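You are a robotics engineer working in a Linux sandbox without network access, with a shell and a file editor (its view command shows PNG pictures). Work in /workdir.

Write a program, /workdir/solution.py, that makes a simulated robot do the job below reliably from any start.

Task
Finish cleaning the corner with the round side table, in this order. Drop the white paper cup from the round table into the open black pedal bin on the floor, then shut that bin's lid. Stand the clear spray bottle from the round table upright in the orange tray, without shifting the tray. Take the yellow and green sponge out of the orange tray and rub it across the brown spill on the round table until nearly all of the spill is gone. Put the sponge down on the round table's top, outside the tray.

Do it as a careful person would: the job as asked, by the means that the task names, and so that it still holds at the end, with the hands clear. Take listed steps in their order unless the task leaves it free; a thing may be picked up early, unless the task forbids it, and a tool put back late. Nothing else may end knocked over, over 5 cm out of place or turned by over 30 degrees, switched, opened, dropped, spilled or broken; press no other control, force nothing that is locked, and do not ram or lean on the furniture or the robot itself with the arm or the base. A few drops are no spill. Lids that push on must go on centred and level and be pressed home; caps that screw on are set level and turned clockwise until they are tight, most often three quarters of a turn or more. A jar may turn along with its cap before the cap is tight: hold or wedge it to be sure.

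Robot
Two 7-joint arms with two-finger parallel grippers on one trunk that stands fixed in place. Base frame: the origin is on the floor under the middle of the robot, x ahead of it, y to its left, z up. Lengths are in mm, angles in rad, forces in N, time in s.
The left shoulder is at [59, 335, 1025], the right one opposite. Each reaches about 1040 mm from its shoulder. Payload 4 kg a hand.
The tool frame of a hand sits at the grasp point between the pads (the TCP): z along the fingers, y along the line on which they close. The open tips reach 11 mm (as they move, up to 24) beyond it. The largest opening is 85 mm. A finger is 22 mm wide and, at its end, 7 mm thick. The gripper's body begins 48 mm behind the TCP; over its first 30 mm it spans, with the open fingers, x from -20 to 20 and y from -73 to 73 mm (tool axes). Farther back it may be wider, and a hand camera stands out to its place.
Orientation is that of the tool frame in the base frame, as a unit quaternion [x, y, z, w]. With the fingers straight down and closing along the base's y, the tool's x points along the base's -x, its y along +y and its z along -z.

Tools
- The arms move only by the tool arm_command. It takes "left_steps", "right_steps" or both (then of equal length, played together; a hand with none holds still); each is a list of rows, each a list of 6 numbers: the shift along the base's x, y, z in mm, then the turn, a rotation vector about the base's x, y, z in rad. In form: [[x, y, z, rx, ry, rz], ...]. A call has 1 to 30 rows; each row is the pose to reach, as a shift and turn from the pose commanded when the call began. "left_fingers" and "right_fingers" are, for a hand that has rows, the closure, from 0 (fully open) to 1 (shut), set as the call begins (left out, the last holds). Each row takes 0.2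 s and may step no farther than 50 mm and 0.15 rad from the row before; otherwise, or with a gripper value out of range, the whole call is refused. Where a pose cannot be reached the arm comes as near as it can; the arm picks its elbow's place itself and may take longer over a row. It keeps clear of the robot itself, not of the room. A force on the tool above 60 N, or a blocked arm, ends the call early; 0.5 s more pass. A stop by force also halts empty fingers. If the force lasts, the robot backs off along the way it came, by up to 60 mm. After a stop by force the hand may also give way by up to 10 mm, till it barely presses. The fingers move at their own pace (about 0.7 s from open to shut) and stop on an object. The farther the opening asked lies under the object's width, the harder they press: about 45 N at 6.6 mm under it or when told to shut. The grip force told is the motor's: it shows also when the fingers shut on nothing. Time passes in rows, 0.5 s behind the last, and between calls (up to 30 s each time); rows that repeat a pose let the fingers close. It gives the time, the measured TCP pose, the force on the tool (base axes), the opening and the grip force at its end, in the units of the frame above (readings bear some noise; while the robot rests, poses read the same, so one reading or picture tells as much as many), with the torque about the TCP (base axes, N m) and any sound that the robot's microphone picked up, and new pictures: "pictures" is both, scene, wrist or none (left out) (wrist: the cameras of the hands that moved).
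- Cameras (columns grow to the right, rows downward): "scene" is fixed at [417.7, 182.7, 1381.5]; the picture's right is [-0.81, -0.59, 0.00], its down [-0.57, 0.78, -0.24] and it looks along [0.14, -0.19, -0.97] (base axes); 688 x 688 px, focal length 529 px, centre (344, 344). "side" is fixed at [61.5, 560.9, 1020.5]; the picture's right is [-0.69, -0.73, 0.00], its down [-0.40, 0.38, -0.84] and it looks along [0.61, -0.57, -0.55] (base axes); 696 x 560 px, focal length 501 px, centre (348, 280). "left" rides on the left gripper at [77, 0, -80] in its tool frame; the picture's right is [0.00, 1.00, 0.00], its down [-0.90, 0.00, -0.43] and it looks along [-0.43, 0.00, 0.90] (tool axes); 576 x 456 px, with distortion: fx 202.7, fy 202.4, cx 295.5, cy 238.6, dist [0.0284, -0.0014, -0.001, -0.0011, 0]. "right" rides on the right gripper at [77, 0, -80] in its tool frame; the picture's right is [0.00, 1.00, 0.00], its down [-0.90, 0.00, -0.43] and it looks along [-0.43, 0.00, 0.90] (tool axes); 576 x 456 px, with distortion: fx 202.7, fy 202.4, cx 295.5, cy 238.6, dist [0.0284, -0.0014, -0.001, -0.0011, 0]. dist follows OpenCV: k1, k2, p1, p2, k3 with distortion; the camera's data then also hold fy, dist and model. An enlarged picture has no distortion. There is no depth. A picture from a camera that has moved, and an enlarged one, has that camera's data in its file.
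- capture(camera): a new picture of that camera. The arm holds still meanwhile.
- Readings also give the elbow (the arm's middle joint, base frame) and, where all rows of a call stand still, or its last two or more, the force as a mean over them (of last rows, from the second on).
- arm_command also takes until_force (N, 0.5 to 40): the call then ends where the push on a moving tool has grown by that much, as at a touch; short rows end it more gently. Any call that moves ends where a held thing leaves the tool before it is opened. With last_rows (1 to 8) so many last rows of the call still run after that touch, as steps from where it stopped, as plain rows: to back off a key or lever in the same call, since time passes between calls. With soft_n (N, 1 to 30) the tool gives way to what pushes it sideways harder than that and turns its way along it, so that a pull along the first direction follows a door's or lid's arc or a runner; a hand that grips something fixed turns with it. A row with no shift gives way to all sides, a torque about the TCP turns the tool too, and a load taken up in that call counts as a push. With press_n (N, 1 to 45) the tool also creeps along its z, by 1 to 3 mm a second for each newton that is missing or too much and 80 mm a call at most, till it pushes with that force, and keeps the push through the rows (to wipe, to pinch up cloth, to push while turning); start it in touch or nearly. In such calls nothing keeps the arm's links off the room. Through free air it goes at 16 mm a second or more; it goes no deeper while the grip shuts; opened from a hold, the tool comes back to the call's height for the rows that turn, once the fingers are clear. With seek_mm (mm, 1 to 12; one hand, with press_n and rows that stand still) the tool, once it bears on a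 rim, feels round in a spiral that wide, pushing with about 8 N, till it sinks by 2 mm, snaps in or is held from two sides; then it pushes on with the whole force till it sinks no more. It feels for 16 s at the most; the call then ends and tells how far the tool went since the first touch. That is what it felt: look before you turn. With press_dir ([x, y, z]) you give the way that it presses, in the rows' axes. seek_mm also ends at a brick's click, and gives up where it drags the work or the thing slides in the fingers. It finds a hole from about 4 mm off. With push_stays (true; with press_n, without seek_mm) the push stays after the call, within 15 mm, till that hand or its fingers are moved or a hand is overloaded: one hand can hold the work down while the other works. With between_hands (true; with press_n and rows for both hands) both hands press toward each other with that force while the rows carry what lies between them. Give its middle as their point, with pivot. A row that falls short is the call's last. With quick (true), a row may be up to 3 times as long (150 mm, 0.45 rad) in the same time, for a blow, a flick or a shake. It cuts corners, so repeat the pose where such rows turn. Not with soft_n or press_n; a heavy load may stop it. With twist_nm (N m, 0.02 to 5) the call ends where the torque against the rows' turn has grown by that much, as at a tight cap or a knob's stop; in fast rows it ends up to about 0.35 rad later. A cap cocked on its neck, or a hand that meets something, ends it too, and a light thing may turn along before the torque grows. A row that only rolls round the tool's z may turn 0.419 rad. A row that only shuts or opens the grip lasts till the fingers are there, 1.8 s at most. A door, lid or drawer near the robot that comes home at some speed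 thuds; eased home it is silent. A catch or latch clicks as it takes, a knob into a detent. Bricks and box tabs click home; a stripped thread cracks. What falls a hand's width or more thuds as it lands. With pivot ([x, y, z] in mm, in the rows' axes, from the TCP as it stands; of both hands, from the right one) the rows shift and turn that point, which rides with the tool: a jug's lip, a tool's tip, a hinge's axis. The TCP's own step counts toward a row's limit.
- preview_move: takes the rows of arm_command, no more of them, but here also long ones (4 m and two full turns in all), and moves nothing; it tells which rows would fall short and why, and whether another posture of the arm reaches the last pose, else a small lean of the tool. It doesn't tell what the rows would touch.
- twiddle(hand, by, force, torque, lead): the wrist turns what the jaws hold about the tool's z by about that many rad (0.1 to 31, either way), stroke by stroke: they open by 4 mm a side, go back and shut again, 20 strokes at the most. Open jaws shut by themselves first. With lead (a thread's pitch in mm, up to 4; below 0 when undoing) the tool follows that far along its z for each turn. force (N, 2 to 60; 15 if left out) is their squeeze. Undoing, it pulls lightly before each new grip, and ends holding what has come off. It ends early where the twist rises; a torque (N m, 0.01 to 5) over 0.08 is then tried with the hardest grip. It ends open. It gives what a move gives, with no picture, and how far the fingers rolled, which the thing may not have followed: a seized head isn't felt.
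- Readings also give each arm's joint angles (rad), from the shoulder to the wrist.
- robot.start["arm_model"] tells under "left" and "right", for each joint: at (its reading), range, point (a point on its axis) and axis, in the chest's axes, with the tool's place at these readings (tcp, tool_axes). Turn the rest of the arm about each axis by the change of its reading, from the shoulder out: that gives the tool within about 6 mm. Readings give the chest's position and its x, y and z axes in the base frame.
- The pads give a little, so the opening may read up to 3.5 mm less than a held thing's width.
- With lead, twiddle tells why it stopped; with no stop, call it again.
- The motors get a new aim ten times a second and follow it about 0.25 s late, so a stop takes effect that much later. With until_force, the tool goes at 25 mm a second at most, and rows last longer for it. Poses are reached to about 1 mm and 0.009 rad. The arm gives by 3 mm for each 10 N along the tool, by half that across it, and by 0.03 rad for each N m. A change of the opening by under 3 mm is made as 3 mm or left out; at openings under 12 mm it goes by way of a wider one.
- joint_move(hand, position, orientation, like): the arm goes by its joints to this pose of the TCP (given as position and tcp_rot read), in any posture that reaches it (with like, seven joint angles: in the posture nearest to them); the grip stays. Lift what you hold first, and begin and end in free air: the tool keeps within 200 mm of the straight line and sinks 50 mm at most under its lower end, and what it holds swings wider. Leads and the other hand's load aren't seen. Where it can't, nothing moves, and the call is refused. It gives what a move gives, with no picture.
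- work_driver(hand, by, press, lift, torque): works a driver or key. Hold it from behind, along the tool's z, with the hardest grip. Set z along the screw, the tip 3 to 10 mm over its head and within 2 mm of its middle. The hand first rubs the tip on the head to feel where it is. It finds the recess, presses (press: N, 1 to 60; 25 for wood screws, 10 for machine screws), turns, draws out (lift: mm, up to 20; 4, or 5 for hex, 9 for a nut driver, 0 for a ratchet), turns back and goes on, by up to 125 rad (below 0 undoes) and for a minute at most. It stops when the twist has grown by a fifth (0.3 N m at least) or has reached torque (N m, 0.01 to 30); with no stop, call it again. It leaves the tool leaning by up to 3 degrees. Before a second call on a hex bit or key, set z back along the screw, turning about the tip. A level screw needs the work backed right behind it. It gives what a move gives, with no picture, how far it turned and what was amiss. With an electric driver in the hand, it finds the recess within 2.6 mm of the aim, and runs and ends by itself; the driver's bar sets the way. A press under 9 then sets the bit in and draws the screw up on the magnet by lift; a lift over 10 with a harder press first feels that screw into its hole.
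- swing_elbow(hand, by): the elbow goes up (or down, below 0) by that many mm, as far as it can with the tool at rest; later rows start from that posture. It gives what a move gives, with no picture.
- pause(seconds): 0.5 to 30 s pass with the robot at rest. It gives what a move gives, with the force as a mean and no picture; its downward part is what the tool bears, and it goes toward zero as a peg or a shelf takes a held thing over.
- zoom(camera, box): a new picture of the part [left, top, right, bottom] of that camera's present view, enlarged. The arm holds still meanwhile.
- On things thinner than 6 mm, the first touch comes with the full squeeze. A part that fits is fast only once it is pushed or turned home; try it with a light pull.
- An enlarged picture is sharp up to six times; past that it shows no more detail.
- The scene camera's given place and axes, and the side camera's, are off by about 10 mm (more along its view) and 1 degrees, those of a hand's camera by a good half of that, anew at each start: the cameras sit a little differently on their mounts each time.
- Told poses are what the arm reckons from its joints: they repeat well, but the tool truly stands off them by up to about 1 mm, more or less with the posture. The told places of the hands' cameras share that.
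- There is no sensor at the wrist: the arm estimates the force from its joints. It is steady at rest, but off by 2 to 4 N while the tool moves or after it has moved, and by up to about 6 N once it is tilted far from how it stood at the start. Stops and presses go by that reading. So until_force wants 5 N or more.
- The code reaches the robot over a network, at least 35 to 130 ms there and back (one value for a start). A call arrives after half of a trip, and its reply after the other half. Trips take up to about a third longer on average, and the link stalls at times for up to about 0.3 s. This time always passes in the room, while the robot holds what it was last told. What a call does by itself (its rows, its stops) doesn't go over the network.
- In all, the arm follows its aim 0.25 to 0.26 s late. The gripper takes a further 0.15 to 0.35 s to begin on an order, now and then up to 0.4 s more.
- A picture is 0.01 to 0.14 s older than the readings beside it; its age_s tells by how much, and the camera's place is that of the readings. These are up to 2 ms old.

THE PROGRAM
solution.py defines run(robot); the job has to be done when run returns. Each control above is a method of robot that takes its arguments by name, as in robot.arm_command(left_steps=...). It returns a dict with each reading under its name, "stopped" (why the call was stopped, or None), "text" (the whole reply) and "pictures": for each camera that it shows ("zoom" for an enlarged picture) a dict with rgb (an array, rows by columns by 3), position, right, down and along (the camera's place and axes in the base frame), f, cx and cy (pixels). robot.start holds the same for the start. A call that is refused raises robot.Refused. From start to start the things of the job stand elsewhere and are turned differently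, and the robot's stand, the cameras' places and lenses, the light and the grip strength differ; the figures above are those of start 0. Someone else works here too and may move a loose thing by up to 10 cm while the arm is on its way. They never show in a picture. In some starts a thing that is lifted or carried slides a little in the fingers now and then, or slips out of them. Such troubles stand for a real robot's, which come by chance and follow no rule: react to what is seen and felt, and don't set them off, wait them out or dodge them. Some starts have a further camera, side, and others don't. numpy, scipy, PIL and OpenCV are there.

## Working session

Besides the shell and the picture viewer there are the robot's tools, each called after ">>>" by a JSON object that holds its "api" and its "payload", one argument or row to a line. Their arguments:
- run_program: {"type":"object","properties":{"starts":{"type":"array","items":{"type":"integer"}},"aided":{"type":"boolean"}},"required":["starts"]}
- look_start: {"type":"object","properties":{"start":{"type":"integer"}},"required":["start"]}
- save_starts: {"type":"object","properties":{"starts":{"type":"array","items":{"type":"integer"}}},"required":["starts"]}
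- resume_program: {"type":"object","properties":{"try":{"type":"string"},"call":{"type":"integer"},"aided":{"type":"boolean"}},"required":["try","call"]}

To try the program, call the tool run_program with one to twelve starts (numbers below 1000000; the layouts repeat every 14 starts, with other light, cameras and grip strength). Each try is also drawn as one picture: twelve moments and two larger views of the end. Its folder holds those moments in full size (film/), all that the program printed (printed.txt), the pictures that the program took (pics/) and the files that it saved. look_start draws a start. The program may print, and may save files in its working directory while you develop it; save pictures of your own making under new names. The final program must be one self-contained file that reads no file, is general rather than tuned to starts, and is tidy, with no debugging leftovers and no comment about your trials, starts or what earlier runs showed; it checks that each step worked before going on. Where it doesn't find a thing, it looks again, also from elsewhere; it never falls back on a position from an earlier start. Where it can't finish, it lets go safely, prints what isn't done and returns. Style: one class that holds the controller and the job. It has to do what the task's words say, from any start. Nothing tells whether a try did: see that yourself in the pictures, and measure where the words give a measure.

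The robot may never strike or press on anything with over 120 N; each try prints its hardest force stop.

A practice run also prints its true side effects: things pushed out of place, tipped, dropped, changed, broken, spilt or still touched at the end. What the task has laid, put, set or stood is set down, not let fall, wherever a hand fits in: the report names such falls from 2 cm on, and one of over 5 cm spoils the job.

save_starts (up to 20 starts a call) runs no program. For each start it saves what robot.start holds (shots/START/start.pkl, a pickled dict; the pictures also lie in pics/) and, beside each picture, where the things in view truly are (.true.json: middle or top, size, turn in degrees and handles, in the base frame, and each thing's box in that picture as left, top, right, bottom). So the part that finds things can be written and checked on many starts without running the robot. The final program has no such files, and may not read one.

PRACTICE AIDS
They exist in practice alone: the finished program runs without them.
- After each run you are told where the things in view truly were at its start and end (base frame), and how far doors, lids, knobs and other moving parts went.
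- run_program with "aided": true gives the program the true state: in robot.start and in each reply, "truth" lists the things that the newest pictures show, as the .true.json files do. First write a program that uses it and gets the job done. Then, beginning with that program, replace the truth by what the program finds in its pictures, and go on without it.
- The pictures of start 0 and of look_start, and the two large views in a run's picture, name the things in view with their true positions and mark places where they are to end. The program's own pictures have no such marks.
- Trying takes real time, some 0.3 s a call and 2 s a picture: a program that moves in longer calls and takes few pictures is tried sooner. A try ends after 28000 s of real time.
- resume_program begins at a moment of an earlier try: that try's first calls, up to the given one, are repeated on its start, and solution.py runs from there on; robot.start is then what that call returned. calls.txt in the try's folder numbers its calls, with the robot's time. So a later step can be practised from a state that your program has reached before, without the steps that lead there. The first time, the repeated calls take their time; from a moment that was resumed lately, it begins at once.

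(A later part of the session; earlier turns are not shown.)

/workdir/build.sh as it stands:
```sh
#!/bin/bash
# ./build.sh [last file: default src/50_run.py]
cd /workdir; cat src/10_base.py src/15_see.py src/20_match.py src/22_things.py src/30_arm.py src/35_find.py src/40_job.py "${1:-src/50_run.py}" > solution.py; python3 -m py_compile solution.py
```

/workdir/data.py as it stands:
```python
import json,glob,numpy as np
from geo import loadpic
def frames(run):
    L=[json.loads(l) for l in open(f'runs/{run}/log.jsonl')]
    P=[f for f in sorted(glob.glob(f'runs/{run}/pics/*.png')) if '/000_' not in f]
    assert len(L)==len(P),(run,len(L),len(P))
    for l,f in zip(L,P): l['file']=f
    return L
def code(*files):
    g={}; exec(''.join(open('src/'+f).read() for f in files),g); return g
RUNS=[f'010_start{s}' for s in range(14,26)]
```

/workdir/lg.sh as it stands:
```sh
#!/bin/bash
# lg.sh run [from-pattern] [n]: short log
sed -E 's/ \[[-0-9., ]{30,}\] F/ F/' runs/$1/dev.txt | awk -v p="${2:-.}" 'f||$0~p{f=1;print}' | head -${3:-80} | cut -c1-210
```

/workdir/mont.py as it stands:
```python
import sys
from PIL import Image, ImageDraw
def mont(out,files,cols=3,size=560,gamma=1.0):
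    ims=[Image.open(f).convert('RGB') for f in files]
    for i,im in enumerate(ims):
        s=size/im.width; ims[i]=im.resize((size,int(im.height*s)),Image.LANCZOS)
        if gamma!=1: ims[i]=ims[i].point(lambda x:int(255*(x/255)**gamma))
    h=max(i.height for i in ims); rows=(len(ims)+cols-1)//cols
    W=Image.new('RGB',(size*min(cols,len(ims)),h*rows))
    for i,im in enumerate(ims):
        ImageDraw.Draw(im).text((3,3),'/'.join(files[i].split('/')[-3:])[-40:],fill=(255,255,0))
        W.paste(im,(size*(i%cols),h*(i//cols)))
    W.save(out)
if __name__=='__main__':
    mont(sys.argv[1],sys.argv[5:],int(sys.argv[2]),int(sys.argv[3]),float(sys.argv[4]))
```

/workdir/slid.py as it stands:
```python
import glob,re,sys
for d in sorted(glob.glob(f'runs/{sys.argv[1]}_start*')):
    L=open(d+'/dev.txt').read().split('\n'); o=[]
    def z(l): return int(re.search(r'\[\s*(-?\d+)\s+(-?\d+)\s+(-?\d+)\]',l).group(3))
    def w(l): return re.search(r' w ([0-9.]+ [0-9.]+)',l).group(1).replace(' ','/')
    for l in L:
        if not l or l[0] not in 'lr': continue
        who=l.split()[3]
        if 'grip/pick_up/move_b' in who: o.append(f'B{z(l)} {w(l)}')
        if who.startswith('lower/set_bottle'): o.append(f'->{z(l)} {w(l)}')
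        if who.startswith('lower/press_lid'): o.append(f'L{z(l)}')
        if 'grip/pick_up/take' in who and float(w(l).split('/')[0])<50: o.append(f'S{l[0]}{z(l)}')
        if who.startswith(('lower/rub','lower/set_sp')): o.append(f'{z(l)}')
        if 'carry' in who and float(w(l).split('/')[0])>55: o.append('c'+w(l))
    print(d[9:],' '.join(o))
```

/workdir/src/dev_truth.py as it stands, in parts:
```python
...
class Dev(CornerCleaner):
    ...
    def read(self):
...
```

>>> {"api": "run_program", "payload": {
  "starts": [144,145,146,147,148,149,150,151,152,153,154,212]
}}

```text
start 144: the program ran to its end; ended at 250 s after 152 calls; force stops 0; side effects: none; picture: runs/027_start144/film.png
truly, at the start (base frame, mm): used paper cup middle [653.0, -96.0, 556.0], turned -41.0 degrees; inner pail middle [607.0, 225.0, 173.0], turned -42.0 degrees; floor bin lid middle [723.0, 355.0, 427.0], turned to 98.0 degrees (shut 0.0, open 98.0); spray bottle middle [743.0, -332.0, 593.0], turned -45.0 degrees; orange tray top [870.0, -36.0, 524.0], turned -57.0 degrees; sponge middle [838.0, 15.0, 540.0]; round side table top [745.0, -220.0, 521.0], turned -45.0 degrees; clear spray bottle trigger middle [724.0, -313.0, 672.0], turned to -0.0 degrees (shut 0.0, open 20.0); spray head middle [737.0, -326.0, 618.0], turned -45.0 degrees
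truly, at the end (base frame, mm): used paper cup middle [617.0, 236.0, 79.0], turned 57.0 degrees; inner pail middle [607.0, 225.0, 173.0], turned -42.0 degrees; floor bin lid middle [620.0, 240.0, 331.0], turned to -0.0 degrees (shut 0.0, open 98.0); spray bottle middle [868.0, -121.0, 596.0], turned -31.0 degrees; orange tray top [871.0, -36.0, 524.0], turned -57.0 degrees; sponge middle [745.0, -212.0, 537.0]; round side table top [745.0, -220.0, 521.0], turned -45.0 degrees
truly, parts that move: floor bin lid turns from 0 (shut) to 98 (open) degrees: 98 at the start, -0 to 98 on the way, -0 at the end; clear spray bottle trigger turns from 0 (shut) to 20 (open) degrees: -0 at the start, -0 to -0 on the way, -0 at the end; floor bin pail handle turns from 0 (shut) to 180 (open) degrees: -0 at the start, -0 to -0 on the way, -0 at the end; floor bin pedal turns from 0 (shut) to 10 (open) degrees: -0 at the start, -0 to -0 on the way, -0 at the end
The corner is clean.

start 145: the program ran to its end; ended at 254 s after 154 calls; force stops 0; side effects: none; picture: runs/027_start145/film.png
truly, at the start (base frame, mm): used paper cup middle [547.0, -155.0, 556.0], turned -146.0 degrees; inner pail middle [501.0, 190.0, 173.0], turned -42.0 degrees; floor bin lid middle [617.0, 320.0, 427.0], turned to 98.0 degrees (shut 0.0, open 98.0); spray bottle middle [637.0, -367.0, 593.0], turned -45.0 degrees; orange tray top [764.0, -71.0, 524.0], turned -57.0 degrees; sponge middle [732.0, -21.0, 540.0]; round side table top [639.0, -256.0, 521.0], turned -45.0 degrees; clear spray bottle trigger middle [618.0, -349.0, 672.0], turned to -0.0 degrees (shut 0.0, open 20.0); spray head middle [631.0, -361.0, 618.0], turned -45.0 degrees; plastic tray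 middle [764.0, -71.0, 543.0], turned -57.0 degrees; round side table middle [777.0, -203.0, 261.0], turned -45.0 degrees
truly, at the end (base frame, mm): used paper cup middle [538.0, 184.0, 88.0], turned -104.0 degrees; inner pail middle [501.0, 190.0, 173.0], turned -42.0 degrees; floor bin lid middle [514.0, 204.0, 331.0], turned to -0.0 degrees (shut 0.0, open 98.0); spray bottle middle [845.0, -108.0, 596.0], turned -26.0 degrees; orange tray top [764.0, -71.0, 524.0], turned -57.0 degrees; sponge middle [636.0, -249.0, 537.0]; round side table top [639.0, -256.0, 521.0], turned -45.0 degrees
truly, parts that move: floor bin lid turns from 0 (shut) to 98 (open) degrees: 98 at the start, -0 to 98 on the way, -0 at the end; clear spray bottle trigger turns from 0 (shut) to 20 (open) degrees: -0 at the start, -0 to -0 on the way, -0 at the end; floor bin pail handle turns from 0 (shut) to 180 (open) degrees: -0 at the start, -0 to -0 on the way, -0 at the end; floor bin pedal turns from 0 (shut) to 10 (open) degrees: -0 at the start, -0 to -0 on the way, -0 at the end
The corner is clean.

start 146: the program ran to its end; ended at 246 s after 149 calls; force stops 0; side effects: none; picture: runs/027_start146/film.png
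truly, at the start (base frame, mm): used paper cup middle [559.0, -95.0, 556.0], turned 17.0 degrees; inner pail middle [501.0, 260.0, 173.0], turned -42.0 degrees; floor bin lid middle [617.0, 390.0, 427.0], turned to 98.0 degrees (shut 0.0, open 98.0); spray bottle middle [637.0, -297.0, 593.0], turned -45.0 degrees; orange tray top [764.0, 0.0, 524.0], turned -57.0 degrees; sponge middle [732.0, 50.0, 540.0]; round side table top [639.0, -185.0, 521.0], turned -45.0 degrees; clear spray bottle trigger middle [618.0, -278.0, 672.0], turned to -0.0 degrees (shut 0.0, open 20.0); spray head middle [630.0, -291.0, 618.0], turned -45.0 degrees; plastic tray middle [764.0, 0.0, 543.0], turned -57.0 degrees; round side table middle [777.0, -132.0, 261.0], turned -45.0 degrees
truly, at the end (base frame, mm): used paper cup middle [524.0, 251.0, 88.0], turned 51.0 degrees; inner pail middle [501.0, 260.0, 173.0], turned -42.0 degrees; floor bin lid middle [514.0, 275.0, 331.0], turned to -0.0 degrees (shut 0.0, open 98.0); spray bottle middle [841.0, -33.0, 596.0], turned -18.0 degrees; orange tray top [764.0, 0.0, 524.0], turned -57.0 degrees; sponge middle [635.0, -178.0, 537.0]; round side table top [639.0, -185.0, 521.0], turned -45.0 degrees
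truly, parts that move: floor bin lid turns from 0 (shut) to 98 (open) degrees: 98 at the start, -0 to 98 on the way, -0 at the end; clear spray bottle trigger turns from 0 (shut) to 20 (open) degrees: -0 at the start, -0 to -0 on the way, -0 at the end; floor bin pail handle turns from 0 (shut) to 180 (open) degrees: -0 at the start, -0 to -0 on the way, -0 at the end; floor bin pedal turns from 0 (shut) to 10 (open) degrees: -0 at the start, -0 to -0 on the way, -0 at the end
The corner is clean.

start 147: the program ran to its end; ended at 239 s after 148 calls; force stops 0; side effects: none; picture: runs/027_start147/film.png
truly, at the start (base frame, mm): used paper cup middle [589.0, -193.0, 556.0], turned 142.0 degrees; inner pail middle [536.0, 154.0, 173.0], turned -42.0 degrees; floor bin lid middle [653.0, 284.0, 427.0], turned to 98.0 degrees (shut 0.0, open 98.0); spray bottle middle [672.0, -403.0, 593.0], turned -45.0 degrees; orange tray top [800.0, -107.0, 524.0], turned -57.0 degrees; sponge middle [767.0, -57.0, 540.0]; round side table top [675.0, -291.0, 521.0], turned -45.0 degrees; clear spray bottle trigger middle [653.0, -384.0, 672.0], turned to -0.0 degrees (shut 0.0, open 20.0); spray head middle [666.0, -397.0, 618.0], turned -45.0 degrees; plastic tray middle [800.0, -107.0, 543.0], turned -57.0 degrees
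truly, at the end (base frame, mm): used paper cup middle [570.0, 142.0, 88.0], turned 171.0 degrees; inner pail middle [536.0, 154.0, 173.0], turned -42.0 degrees; floor bin lid middle [549.0, 169.0, 331.0], turned to -0.0 degrees (shut 0.0, open 98.0); spray bottle middle [799.0, -191.0, 596.0], turned -28.0 degrees; orange tray top [800.0, -107.0, 524.0], turned -57.0 degrees; sponge middle [673.0, -282.0, 537.0]; round side table top [675.0, -291.0, 521.0], turned -45.0 degrees
truly, parts that move: floor bin lid turns from 0 (shut) to 98 (open) degrees: 98 at the start, -0 to 98 on the way, -0 at the end; clear spray bottle trigger turns from 0 (shut) to 20 (open) degrees: -0 at the start, -0 to -0 on the way, -0 at the end; floor bin pail handle turns from 0 (shut) to 180 (open) degrees: -0 at the start, -0 to -0 on the way, -0 at the end; floor bin pedal turns from 0 (shut) to 10 (open) degrees: -0 at the start, -0 to -0 on the way, -0 at the end
The corner is clean.

start 148: the program ran to its end; ended at 237 s after 149 calls; force stops 0; side effects: none; picture: runs/027_start148/film.png
truly, at the start (base frame, mm): used paper cup middle [619.0, -90.0, 556.0], turned -32.0 degrees; inner pail middle [571.0, 260.0, 173.0], turned -42.0 degrees; floor bin lid middle [688.0, 390.0, 427.0], turned to 98.0 degrees (shut 0.0, open 98.0); spray bottle middle [707.0, -297.0, 593.0], turned -45.0 degrees; orange tray top [835.0, 0.0, 524.0], turned -57.0 degrees; sponge middle [802.0, 50.0, 540.0]; round side table top [710.0, -185.0, 521.0], turned -45.0 degrees; clear spray bottle trigger middle [689.0, -278.0, 672.0], turned to -0.0 degrees (shut 0.0, open 20.0); spray head middle [701.0, -291.0, 618.0], turned -45.0 degrees
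truly, at the end (base frame, mm): used paper cup middle [616.0, 246.0, 88.0], turned -4.0 degrees; inner pail middle [572.0, 260.0, 173.0], turned -42.0 degrees; floor bin lid middle [585.0, 275.0, 331.0], turned to -0.0 degrees (shut 0.0, open 98.0); spray bottle middle [835.0, -89.0, 596.0], turned -26.0 degrees; orange tray top [835.0, 0.0, 524.0], turned -57.0 degrees; sponge middle [705.0, -178.0, 537.0]; round side table top [710.0, -185.0, 521.0], turned -45.0 degrees
truly, parts that move: floor bin lid turns from 0 (shut) to 98 (open) degrees: 98 at the start, -0 to 98 on the way, -0 at the end; clear spray bottle trigger turns from 0 (shut) to 20 (open) degrees: -0 at the start, -0 to -0 on the way, -0 at the end; floor bin pail handle turns from 0 (shut) to 180 (open) degrees: -0 at the start, -0 to -0 on the way, -0 at the end; floor bin pedal turns from 0 (shut) to 10 (open) degrees: -0 at the start, -0 to -0 on the way, -0 at the end
The corner is clean.

start 149: the program ran to its end; ended at 251 s after 154 calls; force stops 0; side effects: none; picture: runs/027_start149/film.png
truly, at the start (base frame, mm): used paper cup middle [571.0, -165.0, 556.0], turned 141.0 degrees; inner pail middle [536.0, 225.0, 173.0], turned -42.0 degrees; floor bin lid middle [653.0, 355.0, 427.0], turned to 98.0 degrees (shut 0.0, open 98.0); spray bottle middle [672.0, -332.0, 593.0], turned -45.0 degrees; orange tray top [800.0, -36.0, 524.0], turned -57.0 degrees; sponge middle [767.0, 14.0, 540.0]; round side table top [675.0, -220.0, 521.0], turned -45.0 degrees; clear spray bottle trigger middle [653.0, -313.0, 672.0], turned to -0.0 degrees (shut 0.0, open 20.0); spray head middle [666.0, -326.0, 618.0], turned -45.0 degrees; plastic tray middle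 [800.0, -36.0, 543.0], turned -57.0 degrees; round side table middle [813.0, -167.0, 261.0], turned -45.0 degrees
truly, at the end (base frame, mm): used paper cup middle [561.0, 210.0, 88.0], turned -178.0 degrees; inner pail middle [536.0, 225.0, 173.0], turned -42.0 degrees; floor bin lid middle [549.0, 240.0, 331.0], turned to -0.0 degrees (shut 0.0, open 98.0); spray bottle middle [797.0, -123.0, 596.0], turned -29.0 degrees; orange tray top [800.0, -36.0, 524.0], turned -57.0 degrees; sponge middle [670.0, -213.0, 537.0]; round side table top [675.0, -220.0, 521.0], turned -45.0 degrees
truly, parts that move: floor bin lid turns from 0 (shut) to 98 (open) degrees: 98 at the start, -0 to 98 on the way, -0 at the end; clear spray bottle trigger turns from 0 (shut) to 20 (open) degrees: -0 at the start, -0 to -0 on the way, -0 at the end; floor bin pail handle turns from 0 (shut) to 180 (open) degrees: -0 at the start, -0 to -0 on the way, -0 at the end; floor bin pedal turns from 0 (shut) to 10 (open) degrees: -0 at the start, -0 to -0 on the way, -0 at the end
The corner is clean.

start 150: the program ran to its end; ended at 259 s after 150 calls; force stops 0; side effects: none; picture: runs/027_start150/film.png
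truly, at the start (base frame, mm): used paper cup middle [550.0, -114.0, 556.0], turned -143.0 degrees; inner pail middle [501.0, 260.0, 173.0], turned -42.0 degrees; floor bin lid middle [617.0, 390.0, 427.0], turned to 98.0 degrees (shut 0.0, open 98.0); spray bottle middle [637.0, -297.0, 593.0], turned -45.0 degrees; orange tray top [764.0, 0.0, 524.0], turned -57.0 degrees; sponge middle [732.0, 50.0, 540.0]; round side table top [639.0, -185.0, 521.0], turned -45.0 degrees; clear spray bottle trigger middle [618.0, -278.0, 672.0], turned to -0.0 degrees (shut 0.0, open 20.0); spray head middle [630.0, -291.0, 618.0], turned -45.0 degrees; plastic tray middle [764.0, 0.0, 543.0], turned -57.0 degrees; round side table middle [777.0, -132.0, 261.0], turned -45.0 degrees
truly, at the end (base frame, mm): used paper cup middle [517.0, 240.0, 88.0], turned -101.0 degrees; inner pail middle [501.0, 260.0, 173.0], turned -42.0 degrees; floor bin lid middle [514.0, 275.0, 331.0], turned to -0.0 degrees (shut 0.0, open 98.0); spray bottle middle [762.0, -87.0, 596.0], turned -20.0 degrees; orange tray top [764.0, 0.0, 524.0], turned -57.0 degrees; sponge middle [636.0, -178.0, 537.0]; round side table top [639.0, -185.0, 521.0], turned -45.0 degrees
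truly, parts that move: floor bin lid turns from 0 (shut) to 98 (open) degrees: 98 at the start, -0 to 98 on the way, -0 at the end; clear spray bottle trigger turns from 0 (shut) to 20 (open) degrees: -0 at the start, -0 to -0 on the way, -0 at the end; floor bin pail handle turns from 0 (shut) to 180 (open) degrees: -0 at the start, -0 to -0 on the way, -0 at the end; floor bin pedal turns from 0 (shut) to 10 (open) degrees: -0 at the start, -0 to -0 on the way, -0 at the end
The corner is clean.

start 151: the program ran to its end; ended at 275 s after 163 calls; force stops 0; side effects: none; picture: runs/027_start151/film.png
truly, at the start (base frame, mm): used paper cup middle [547.0, -155.0, 556.0], turned 61.0 degrees; inner pail middle [501.0, 190.0, 173.0], turned -42.0 degrees; floor bin lid middle [617.0, 320.0, 427.0], turned to 98.0 degrees (shut 0.0, open 98.0); spray bottle middle [637.0, -367.0, 593.0], turned -45.0 degrees; orange tray top [764.0, -71.0, 524.0], turned -57.0 degrees; sponge middle [732.0, -21.0, 540.0]; round side table top [639.0, -256.0, 521.0], turned -45.0 degrees; clear spray bottle trigger middle [618.0, -349.0, 672.0], turned to -0.0 degrees (shut 0.0, open 20.0); spray head middle [631.0, -361.0, 618.0], turned -45.0 degrees; plastic tray middle [764.0, -71.0, 543.0], turned -57.0 degrees; round side table middle [777.0, -203.0, 261.0], turned -45.0 degrees
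truly, at the end (base frame, mm): used paper cup middle [542.0, 173.0, 88.0], turned 97.0 degrees; inner pail middle [501.0, 190.0, 173.0], turned -42.0 degrees; floor bin lid middle [514.0, 204.0, 331.0], turned to -0.0 degrees (shut 0.0, open 98.0); spray bottle middle [763.0, -159.0, 596.0], turned -29.0 degrees; orange tray top [764.0, -71.0, 524.0], turned -57.0 degrees; sponge middle [628.0, -256.0, 537.0]; round side table top [639.0, -256.0, 521.0], turned -45.0 degrees
truly, parts that move: floor bin lid turns from 0 (shut) to 98 (open) degrees: 98 at the start, -0 to 98 on the way, -0 at the end; clear spray bottle trigger turns from 0 (shut) to 20 (open) degrees: -0 at the start, -0 to -0 on the way, -0 at the end; floor bin pail handle turns from 0 (shut) to 180 (open) degrees: -0 at the start, -0 to -0 on the way, -0 at the end; floor bin pedal turns from 0 (shut) to 10 (open) degrees: -0 at the start, -0 to -0 on the way, -0 at the end
The corner is clean.

start 152: the program ran to its end; ended at 250 s after 153 calls; force stops 0; side effects: none; picture: runs/027_start152/film.png
truly, at the start (base frame, mm): used paper cup middle [586.0, -189.0, 556.0], turned 71.0 degrees; inner pail middle [536.0, 154.0, 173.0], turned -42.0 degrees; floor bin lid middle [653.0, 284.0, 427.0], turned to 98.0 degrees (shut 0.0, open 98.0); spray bottle middle [672.0, -403.0, 593.0], turned -45.0 degrees; orange tray top [800.0, -106.0, 524.0], turned -57.0 degrees; sponge middle [767.0, -56.0, 540.0]; round side table top [675.0, -291.0, 521.0], turned -45.0 degrees; clear spray bottle trigger middle [653.0, -384.0, 672.0], turned to -0.0 degrees (shut 0.0, open 20.0); spray head middle [666.0, -397.0, 618.0], turned -45.0 degrees; plastic tray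 middle [800.0, -106.0, 543.0], turned -57.0 degrees
truly, at the end (base frame, mm): used paper cup middle [578.0, 147.0, 88.0], turned 94.0 degrees; inner pail middle [536.0, 154.0, 173.0], turned -42.0 degrees; floor bin lid middle [549.0, 169.0, 331.0], turned to -0.0 degrees (shut 0.0, open 98.0); spray bottle middle [799.0, -192.0, 596.0], turned -28.0 degrees; orange tray top [800.0, -106.0, 524.0], turned -57.0 degrees; sponge middle [672.0, -280.0, 537.0]; round side table top [675.0, -291.0, 521.0], turned -45.0 degrees
truly, parts that move: floor bin lid turns from 0 (shut) to 98 (open) degrees: 98 at the start, -0 to 98 on the way, -0 at the end; clear spray bottle trigger turns from 0 (shut) to 20 (open) degrees: -0 at the start, -0 to -0 on the way, -0 at the end; floor bin pail handle turns from 0 (shut) to 180 (open) degrees: -0 at the start, -0 to -0 on the way, -0 at the end; floor bin pedal turns from 0 (shut) to 10 (open) degrees: -0 at the start, -0 to -0 on the way, -0 at the end
The corner is clean.

start 153: the program ran to its end; ended at 242 s after 153 calls; force stops 0; side effects: none; picture: runs/027_start153/film.png
truly, at the start (base frame, mm): used paper cup middle [618.0, -61.0, 556.0], turned -130.0 degrees; inner pail middle [571.0, 260.0, 173.0], turned -42.0 degrees; floor bin lid middle [688.0, 390.0, 427.0], turned to 98.0 degrees (shut 0.0, open 98.0); spray bottle middle [707.0, -297.0, 593.0], turned -45.0 degrees; orange tray top [835.0, 0.0, 524.0], turned -57.0 degrees; sponge middle [802.0, 50.0, 540.0]; round side table top [710.0, -185.0, 521.0], turned -45.0 degrees; clear spray bottle trigger middle [689.0, -278.0, 672.0], turned to -0.0 degrees (shut 0.0, open 20.0); spray head middle [701.0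, -291.0, 618.0], turned -45.0 degrees; plastic tray middle [835.0, 0.0, 543.0], turned -57.0 degrees
truly, at the end (base frame, mm): used paper cup middle [613.0, 247.0, 88.0], turned -109.0 degrees; inner pail middle [571.0, 260.0, 173.0], turned -42.0 degrees; floor bin lid middle [585.0, 275.0, 331.0], turned to -0.0 degrees (shut 0.0, open 98.0); spray bottle middle [833.0, -85.0, 596.0], turned -24.0 degrees; orange tray top [835.0, 0.0, 524.0], turned -57.0 degrees; sponge middle [708.0, -177.0, 537.0]; round side table top [710.0, -185.0, 521.0], turned -45.0 degrees
truly, parts that move: floor bin lid turns from 0 (shut) to 98 (open) degrees: 98 at the start, -0 to 98 on the way, -0 at the end; clear spray bottle trigger turns from 0 (shut) to 20 (open) degrees: -0 at the start, -0 to -0 on the way, -0 at the end; floor bin pail handle turns from 0 (shut) to 180 (open) degrees: -0 at the start, -0 to -0 on the way, -0 at the end; floor bin pedal turns from 0 (shut) to 10 (open) degrees: -0 at the start, -0 to -0 on the way, -0 at the end
The corner is clean.

start 154: the program ran to its end; ended at 246 s after 148 calls; force stops 0; side effects: none; picture: runs/027_start154/film.png
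truly, at the start (base frame, mm): used paper cup middle [580.0, -124.0, 556.0], turned -56.0 degrees; inner pail middle [536.0, 225.0, 173.0], turned -42.0 degrees; floor bin lid middle [653.0, 355.0, 427.0], turned to 98.0 degrees (shut 0.0, open 98.0); spray bottle middle [672.0, -332.0, 593.0], turned -45.0 degrees; orange tray top [800.0, -36.0, 524.0], turned -57.0 degrees; sponge middle [767.0, 14.0, 540.0]; round side table top [675.0, -220.0, 521.0], turned -45.0 degrees; clear spray bottle trigger middle [653.0, -313.0, 672.0], turned to -0.0 degrees (shut 0.0, open 20.0); spray head middle [666.0, -326.0, 618.0], turned -45.0 degrees; plastic tray middle [800.0, -36.0, 543.0], turned -57.0 degrees
truly, at the end (base frame, mm): used paper cup middle [580.0, 223.0, 88.0], turned -35.0 degrees; inner pail middle [536.0, 225.0, 173.0], turned -42.0 degrees; floor bin lid middle [549.0, 240.0, 331.0], turned to -0.0 degrees (shut 0.0, open 98.0); spray bottle middle [797.0, -122.0, 596.0], turned -28.0 degrees; orange tray top [800.0, -36.0, 524.0], turned -57.0 degrees; sponge middle [671.0, -209.0, 537.0]; round side table top [675.0, -220.0, 521.0], turned -45.0 degrees
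truly, parts that move: floor bin lid turns from 0 (shut) to 98 (open) degrees: 98 at the start, -0 to 98 on the way, -0 at the end; clear spray bottle trigger turns from 0 (shut) to 20 (open) degrees: -0 at the start, -0 to -0 on the way, -0 at the end; floor bin pail handle turns from 0 (shut) to 180 (open) degrees: -0 at the start, -0 to -0 on the way, -0 at the end; floor bin pedal turns from 0 (shut) to 10 (open) degrees: -0 at the start, -0 to -0 on the way, -0 at the end
The corner is clean.

start 212: the program ran to its end; ended at 242 s after 148 calls; force stops 0; side effects: none; picture: runs/027_start212/film.png
truly, at the start (base frame, mm): used paper cup middle [772.0, -243.0, 556.0], turned -127.0 degrees; inner pail middle [571.0, 260.0, 173.0], turned -42.0 degrees; floor bin lid middle [688.0, 390.0, 427.0], turned to 98.0 degrees (shut 0.0, open 98.0); spray bottle middle [707.0, -297.0, 593.0], turned -45.0 degrees; orange tray top [835.0, -1.0, 524.0], turned -57.0 degrees; sponge middle [802.0, 50.0, 540.0]; round side table top [710.0, -185.0, 521.0], turned -45.0 degrees; clear spray bottle trigger middle [688.0, -278.0, 672.0], turned to -0.0 degrees (shut 0.0, open 20.0); spray head middle [701.0, -291.0, 618.0], turned -45.0 degrees
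truly, at the end (base frame, mm): used paper cup middle [554.0, 280.0, 88.0], turned -37.0 degrees; inner pail middle [571.0, 260.0, 173.0], turned -42.0 degrees; floor bin lid middle [585.0, 275.0, 331.0], turned to -0.0 degrees (shut 0.0, open 98.0); spray bottle middle [833.0, -87.0, 596.0], turned -21.0 degrees; orange tray top [835.0, -1.0, 524.0], turned -57.0 degrees; sponge middle [707.0, -177.0, 537.0]; round side table top [710.0, -185.0, 521.0], turned -45.0 degrees
truly, parts that move: floor bin lid turns from 0 (shut) to 98 (open) degrees: 98 at the start, -0 to 98 on the way, -0 at the end; clear spray bottle trigger turns from 0 (shut) to 20 (open) degrees: -0 at the start, -0 to -0 on the way, -0 at the end; floor bin pail handle turns from 0 (shut) to 180 (open) degrees: -0 at the start, -0 to -0 on the way, -0 at the end; floor bin pedal turns from 0 (shut) to 10 (open) degrees: -0 at the start, -0 to -0 on the way, -0 at the end
The corner is clean.
```

```bash
cd /workdir; python3 an.py 027 | sed -E 's/stop@[0-9.]+:lower[a-z_/]*; //g; s/heard@[0-9.]+:grip\/let_go\/drop_cup; //; s/miss:find_cup\/None; //'; python3 slid.py 027
```

```text
start144 spill[1927,1927]; spill[0,1927]
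start145 miss:find_tray/right; spill[1917,1917]; spill[0,1917]
start146 spill[1846,1846]; spill[0,1846]
start147 spill[1943,1943]; spill[0,1943]
start148 spill[1899,1899]; spill[0,1899]
start149 spill[1914,1914]; spill[0,1914]
start150 spill[1958,1958]; spill[0,1958]
start151 MOVED:cup 66; MOVED:cup 28; miss:find_tray/right; spill[2643,2643]; spill[0,2643]
start152 spill[1964,1964]; spill[0,1964]
start153 MOVED:cup 55; spill[1924,1924]; spill[0,1924]
start154 spill[1912,1912]; spill[0,1912]
start212 spill[1946,1946]; spill[0,1946]
start144 L371 B604 40.3/19.1 ->608 40.3/19.4 Sl564 562 Sr564 558 558 558 559 559
start145 L371 B605 41.3/11.7 ->608 41.3/11.9 Sl564 561 Sr565 560 560 559 559 560
start146 L371 B605 41.2/22.4 ->608 41.2/22.1 Sl564 563 Sr564 560 559 560 559
start147 L371 B605 41.5/18.3 ->608 41.5/18.1 Sl564 562 Sr564 559 559 558 558
start148 L379 L371 B605 41.2/22.5 ->608 40.9/20.4 Sl565 565 Sr564 559 560 558 558
start149 L371 B604 40.6/19.3 ->611 40.6/19.1 Sl564 562 Sr564 558 561 560 560 560
start150 L371 B604 41.2/20.6 ->607 41.2/20.6 Sl564 564 Sr564 559 558 559 560
start151 L371 B605 40.7/17.9 ->608 41.6/15.7 Sl563 563 Sr563 558 558 560 560 558
start152 L371 B605 41.5/19.0 ->608 41.5/19.3 Sl564 561 Sr564 558 558 558 558 558
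start153 L371 B605 41.5/18.2 ->608 41.2/16.2 Sl564 562 Sr564 558 557 559 558
start154 L371 B605 40.9/16.7 ->608 40.9/16.5 Sl564 563 Sr563 558 559 559 559
start212 L371 B604 41.2/19.1 ->607 41.2/18.4 Sl564 561 Sr564 559 557 558 558
```

View /workdir/v/a.png

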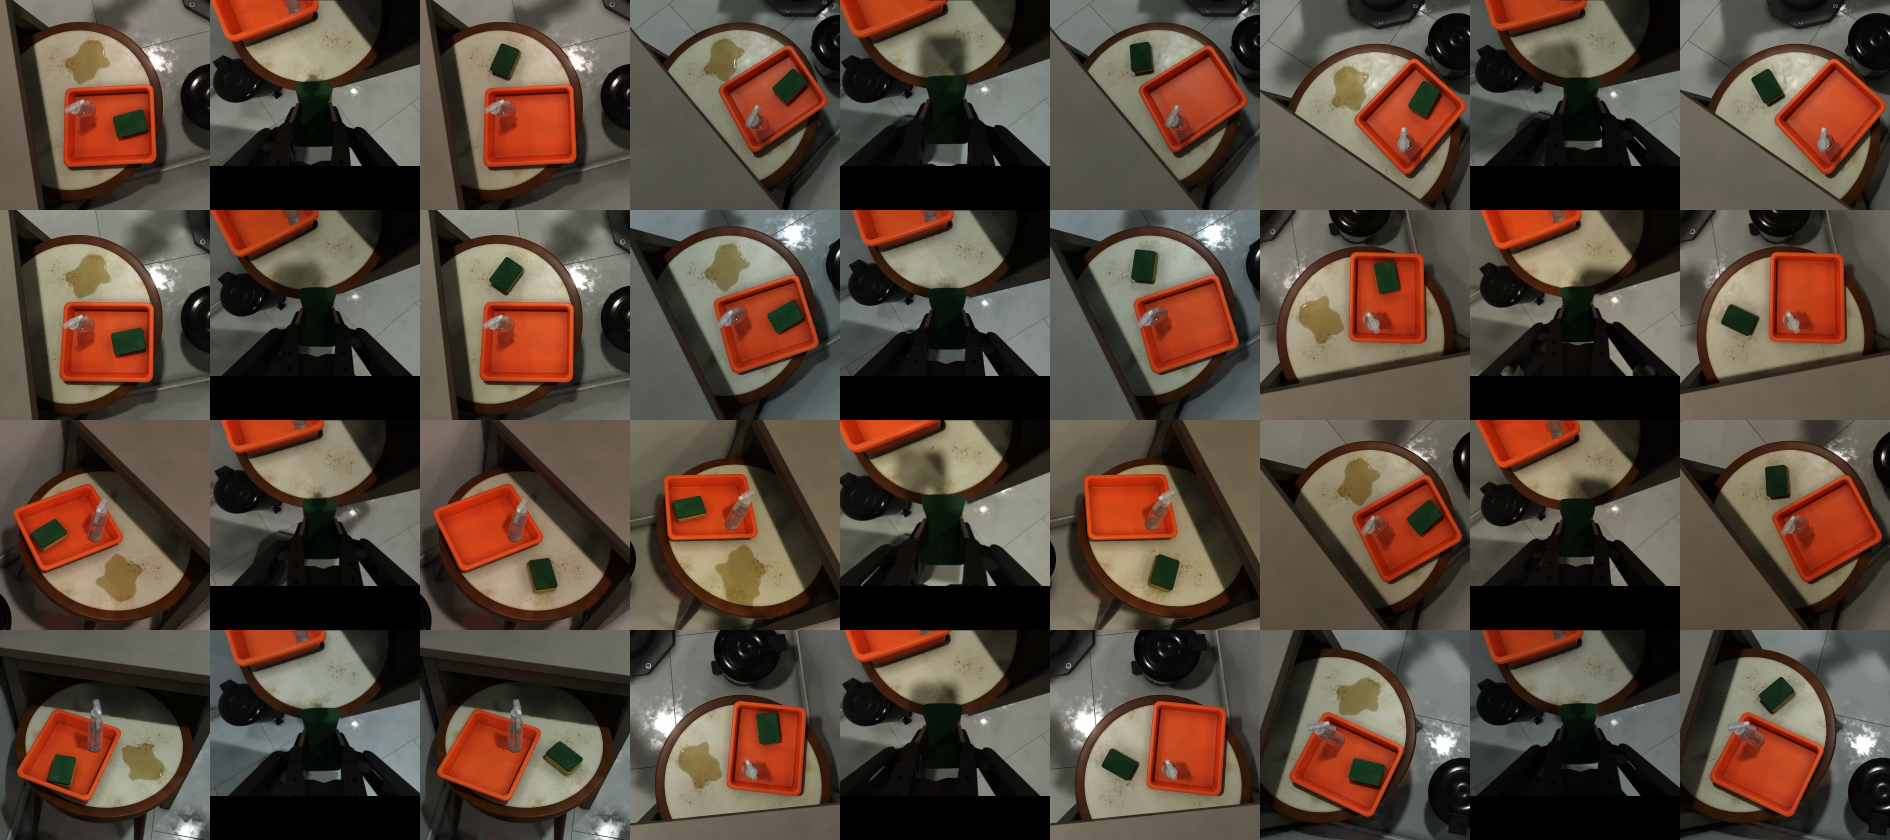

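```bash
cd /workdir && ./lg.sh 027_start151 "find_cup" 36 | cut -c1-190; ls runs/027_start151/pics/*.png | xargs -n1 basename | tr '\n' ' '; python3 mont.py v/a.png 4 470 0.75 $(ls runs/027_start151/pics/*_zoom.png | sed -n '1p;2p;3p;$p') $(ls runs/027_start151/pics/*_right.png | sed -n '4p;5p;6p') $(ls runs/027_start151/pics/*_right.png | tail -2 | head -1)
```

```text
   find_cup None True [[548.4, -153.7, 521.0], [0.0, 0.0, 1.0]]
r 49.9 1 grip/close_in/drop_cup [ 370 -400  840] F [-0.5, -1.3, -0.5] w 36.1 0.2 
r 52.4 8 travel/travel/close_in [ 514 -199  713] F [-0.5, -1.8, 0.6] w 36.1 0.2 
   find_cup right True [[548.6, -154.4, 521.0], [0.0, 0.0, 1.0]]
r 55.7 5 close_in/drop_cup/bin_the_cup [ 533 -193  657] F [-1.1, -0.2, 1.2] w 36.1 0.1 
   find_cup right True [[571.4, -216.8, 521.0], [0.0, 0.0, 1.0]]
r 58.2 3 travel/travel/close_in [ 531 -256  714] F [-0.4, -0.5, -1.0] w 36.1 0.0 
   find_cup right True [[581.3, -243.5, 521.0], [0.0, 0.0, 1.0]]
r 60.2 1 travel/travel/close_in [ 539 -282  713] F [0.2, -0.6, -1.0] w 36.1 0.0 
   find_cup right True [[582.3, -243.5, 521.0], [0.0, 0.0, 1.0]]
r 63.6 5 close_in/drop_cup/bin_the_cup [ 560 -278  656] F [-0.2, -1.2, 1.1] w 36.1 0.0 
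   find_cup right True [[581.0, -243.2, 521.0], [0.0, 0.0, 1.0]]
r 66.0 3 close_in/drop_cup/bin_the_cup [ 570 -276  624] F [-0.5, -1.0, 1.1] w 36.1 0.2 
   find_cup right True [[581.9, -242.9, 521.0], [0.0, 0.0, 1.0]]
r 69.1 3 close_in/drop_cup/bin_the_cup [ 583 -273  592] F [-0.4, -0.8, -0.3] w 36.1 0.0 
   find_cup right True [[582.2, -243.2, 521.0], [0.0, 0.0, 1.0]]
r 71.6 1 grip/pick_up/drop_cup [ 586 -275  596] F [-0.6, -2.6, 4.2] w 7.6 18.9 
r 72.6 2 pick_up/drop_cup/bin_the_cup [ 584 -273  604] F [0.0, -0.4, -1.0] w 7.1 19.0 
r 79.7 30 travel/travel/carry [522 163 454] F [1.1, -0.5, -0.3] w 7.1 19.1 
r 80.8 2 travel/travel/carry [522 162 410] F [1.2, -1.5, -0.6] w 7.1 19.3 
   find_bin right True [[501.8, 191.1, 312.0], 47.6, 94.2]
r 83.4 1 grip/let_go/drop_cup [521 162 410] F [1.7, -1.3, -0.8] w 85.1 0.0 ['heard: thud']
r 85.1 5 back_off/let_go/drop_cup [497 134 492] F [1.0, 0.5, -1.3] w 85.1 0.0 
r 90.5 19 travel/travel/rest [ 370 -400  840] F [0.3, 0.2, -1.1] w 85.1 0.0 
   find_cup None False None
   cup_in_bin None True [[501.8, 191.1, 312.0], 47.6, 94.2]
STEP bin_the_cup True
   find_bin None True [[501.1, 186.9, 312.0], 47.4, 99.6]
l 92.7 1 grip/ease_lid_down/shut_the_lid [369 400 840] F [-0.9, 1.1, 1.3] w 60.5 0.1 
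l 95.7 10 travel/travel/ease_lid_down [616 312 639] F [-1.2, 0.8, -0.3] w 60.5 0.0 
   find_bin left True [[501.3, 187.7, 312.0], 47.7, 98.2]
l 99.7 7 ease_lid_down/shut_the_lid [629 328 564] F [-0.3, 0.8, 0.6] w 60.5 0.0 
l 107.8 22 ease_lid_down/shut_the_lid [428 108 378] F [-0.7, 1.7, 1.0] w 60.5 0.2 
l 110.4 10 ease_lid_down/shut_the_lid [394  69 395] F [-0.3, 1.1, 1.9] w 60.5 0.1 ['heard: thud']
l 112.0 1 grip/press_lid_home/shut_the_lid [394  69 395] F [0.3, 1.1, 1.1] w 0.0 18.1 
l 115.0 10 travel/travel/press_lid_home [461 142 406] F [-0.7, 0.7, 0.6] w 0.0 18.4 
000_left.png 000_right.png 000_scene.png 000_side.png 007_scene.png 008_zoom.png 011_left.png 015_left.png 021_right.png 024_right.png 029_scene.png 030_zoom.png 035_right.png 037_right.png 041_right.png 044_right.png 047_right.png 049_right.png 052_right.png 059_right.png 066_zoom.png 067_zoom.png 068_scene.png 072_left.png 090_scene.png 091_zoom.png 094_right.png 097_right.png 099_right.png 101_right.png 107_right.png 108_zoom.png 113_right.png 116_zoom.png 117_zoom.png 121_left.png 123_left.png 125_left.png 127_left.png 139_left.png 145_right.png 147_right.png 149_right.png 151_right.png 182_right.png 189_right.png 192_zoom.png 
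```

View /workdir/v/a.png

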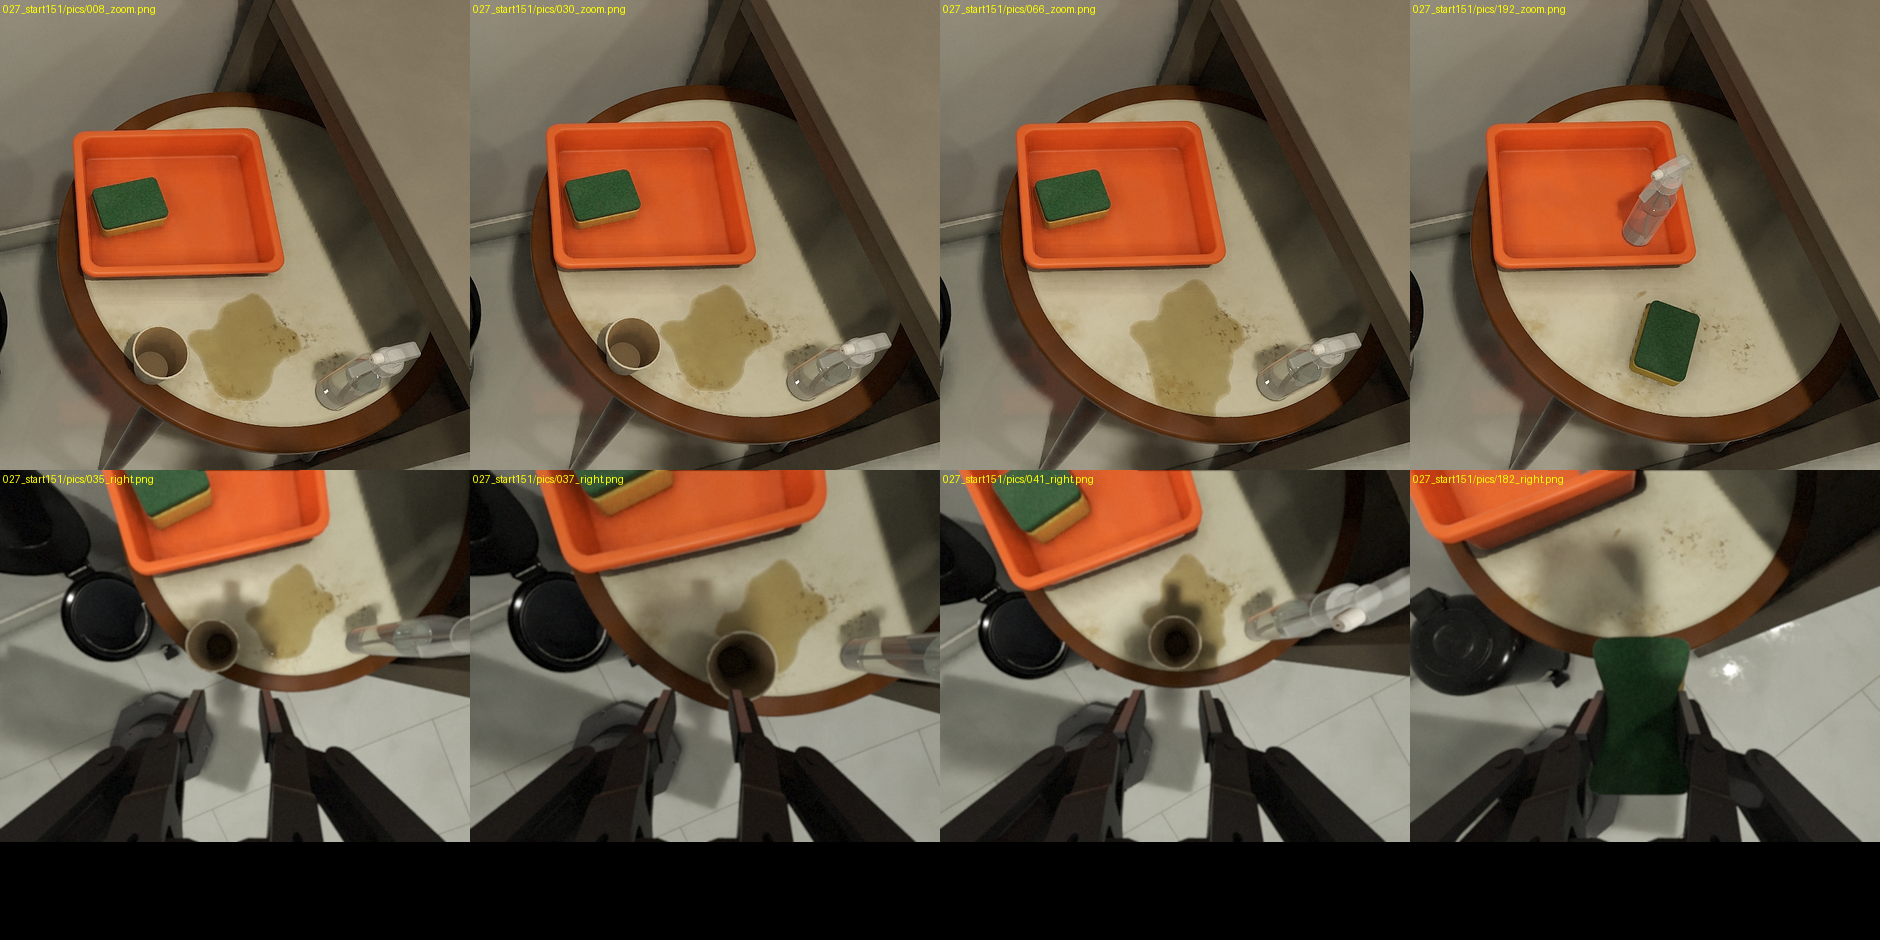

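```bash
cd /workdir && ./build.sh && python3 - <<'E'
import ast,re,collections
s=open('solution.py').read(); t=ast.parse(s)
words=collections.Counter(re.findall(r'[A-Za-z_]\w*',s))
for n in ast.walk(t):
    if isinstance(n,ast.FunctionDef):
        if words[n.name]<2: print('unused def',n.name)
        stores={x.id for x in ast.walk(n) if isinstance(x,ast.Name) and isinstance(x.ctx,ast.Store)}|{a.arg for a in n.args.args}
        loads={x.id for x in ast.walk(n) if isinstance(x,ast.Name) and isinstance(x.ctx,ast.Load)}
        for v in stores-loads-{'_','self'}: print('unused local',n.name,v)
for n in t.body:
    if isinstance(n,ast.Assign):
        for x in ast.walk(n.targets[0]):
            if isinstance(x,ast.Name) and words[x.id]<2: print('unused const',x.id)
for i,l in enumerate(s.split('\n'),1):
    if len(l)>120: print(i,len(l),l.strip()[:200])
print(len(s.split('\n')))
E
grep -n "#" solution.py | grep -v -- "-----" | cut -c1-150
```

```text
unused local is_black blue
unused def __init__
199 126 rays = np.dstack([(columns - view["centre"][0]) / view["f"], (rows - view["centre"][1]) / view["f"], np.ones(rows.shape)])
346 123 return ((feet + height * axes)[:, None] + radius * (np.cos(a) * toward[:, None] + np.sin(a) * aside[:, None]))[:, None]
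353 123 return (colour(*np.moveaxis(sample(view["rgb"], pixels) + 4, -1, 0)) * usable).sum(axis=1) / (usable.sum(axis=1) + 0.3)
461 123 parts += [(0.14, ring(feet, axes, 1, radius - 1, 12)), (0.12, flanks(view, feet, axes, (110, 21), (130, 12.5), 2))]
480 121 score, rod = best_match(lambda rods, spread: np.mean([match(view, *unpack(rods), spread) for view in views], axis=0),
673 128 return steps @ (1 + 2 * self.over_floor(hand, positions, axes)[1:]) + 150 * self.strain(hand, positions, axes).max()
744 123 """Grasps from above on a toppled thing, and costs; the best lean back from its top, so that it can be stood up."""
751 122 cost = (off / 120) ** 2 + ((tilt + 10) / 50) ** 2 + ((height - heights[0]) / 40) ** 2 + (tilt > 0) + flip / 90
1033 123 return fit_rod(self.views, match, length, self.support(places) + (radius + 4) * UP, heading(np.arange(0, 360, 10)))
1109 124 poses = [(mouth + height * UP - axes @ self.load_centre(hand), axes) for axes, (*_, height) in zip(turned, options)]
1270 130 poses, costs = self.bottle_poses(hand, self.support(spots(self.table, TABLE_RADIUS - 45, 26)) + BOTTLE_RADIUS * UP, False)
1297 131 return self.in_tray(self.bottle[0]) or self.move_bottle(self.find_bottle, self.bottle_grasps, self.level_retreat, OPEN)
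1298 125 return self.find_fallen_bottle() and self.move_bottle(self.find_fallen_bottle, self.fallen_bottle_grasps, backed, 62)
1324 127 costs.append(((tilt - 30) / 40) ** 2 + (off / 120) ** 2 + abs(skew) / 16 + (abs(along) + 2 * abs(across)) / 30)
1495
15:REACH = (258.0, 716.0)          # shoulder to wrist, short of the ends of the elbow joint
19:# Sizes of the things. Where they stand is always found in the pictures.
22:TRAY_SLICES = [(44.0, 1.6, 19.5), (36.0, 1.6, 19.5), (2.0, 23.0, 15.0)]      # height, inset, corner radius
491:        self.table = None       # middle of its top
492:        self.desk = None        # (a point on its front edge, direction away from us)
493:        self.bin = None         # (middle of its mouth, direction of the hinge, lid angle)
494:        self.tray = None        # (middle of its foot, yaw)
495:        self.cup = None         # (middle of its foot, axis)
496:        self.bottle = None      # (middle of its foot, axis)
497:        self.sponge = None      # (middle, yaw)
498:        self.spill = None       # points of the table's top that it covered at first
499:        self.remains = None     # those that it still covers
500:        self.views = []         # those that show a toppled thing
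501:        self.mounts = {}        # camera: the shift and turn that put its told pose right
502:        self.load = {"left": None, "right": None}       # spheres in the tool frame
503:        self.taken_at = {}      # hand: the pose in which it took its load
776:            if not (arrived and (find(hand) or reached > 2)):       # close up, the hand may hide or shade it
1047:        self.load[hand] = np.zeros((0, 4))      # it must not be masked out of the views
1095:            rise = np.interp(tilt, [20, 55], [0, 7])        # slanting pads must not span too much of the round wall
1264:                self.follow(hand, [shifted(self.pose(hand), 25 * UP)], 12.0)        # it slid far and may hang askew
1443:        self.set_sponge_down(hand, middle, False)       # another grasp may reach what is left
1486:                elif step != self.wipe_the_spill:       # the sponge is put down even if some of the spill stays
```

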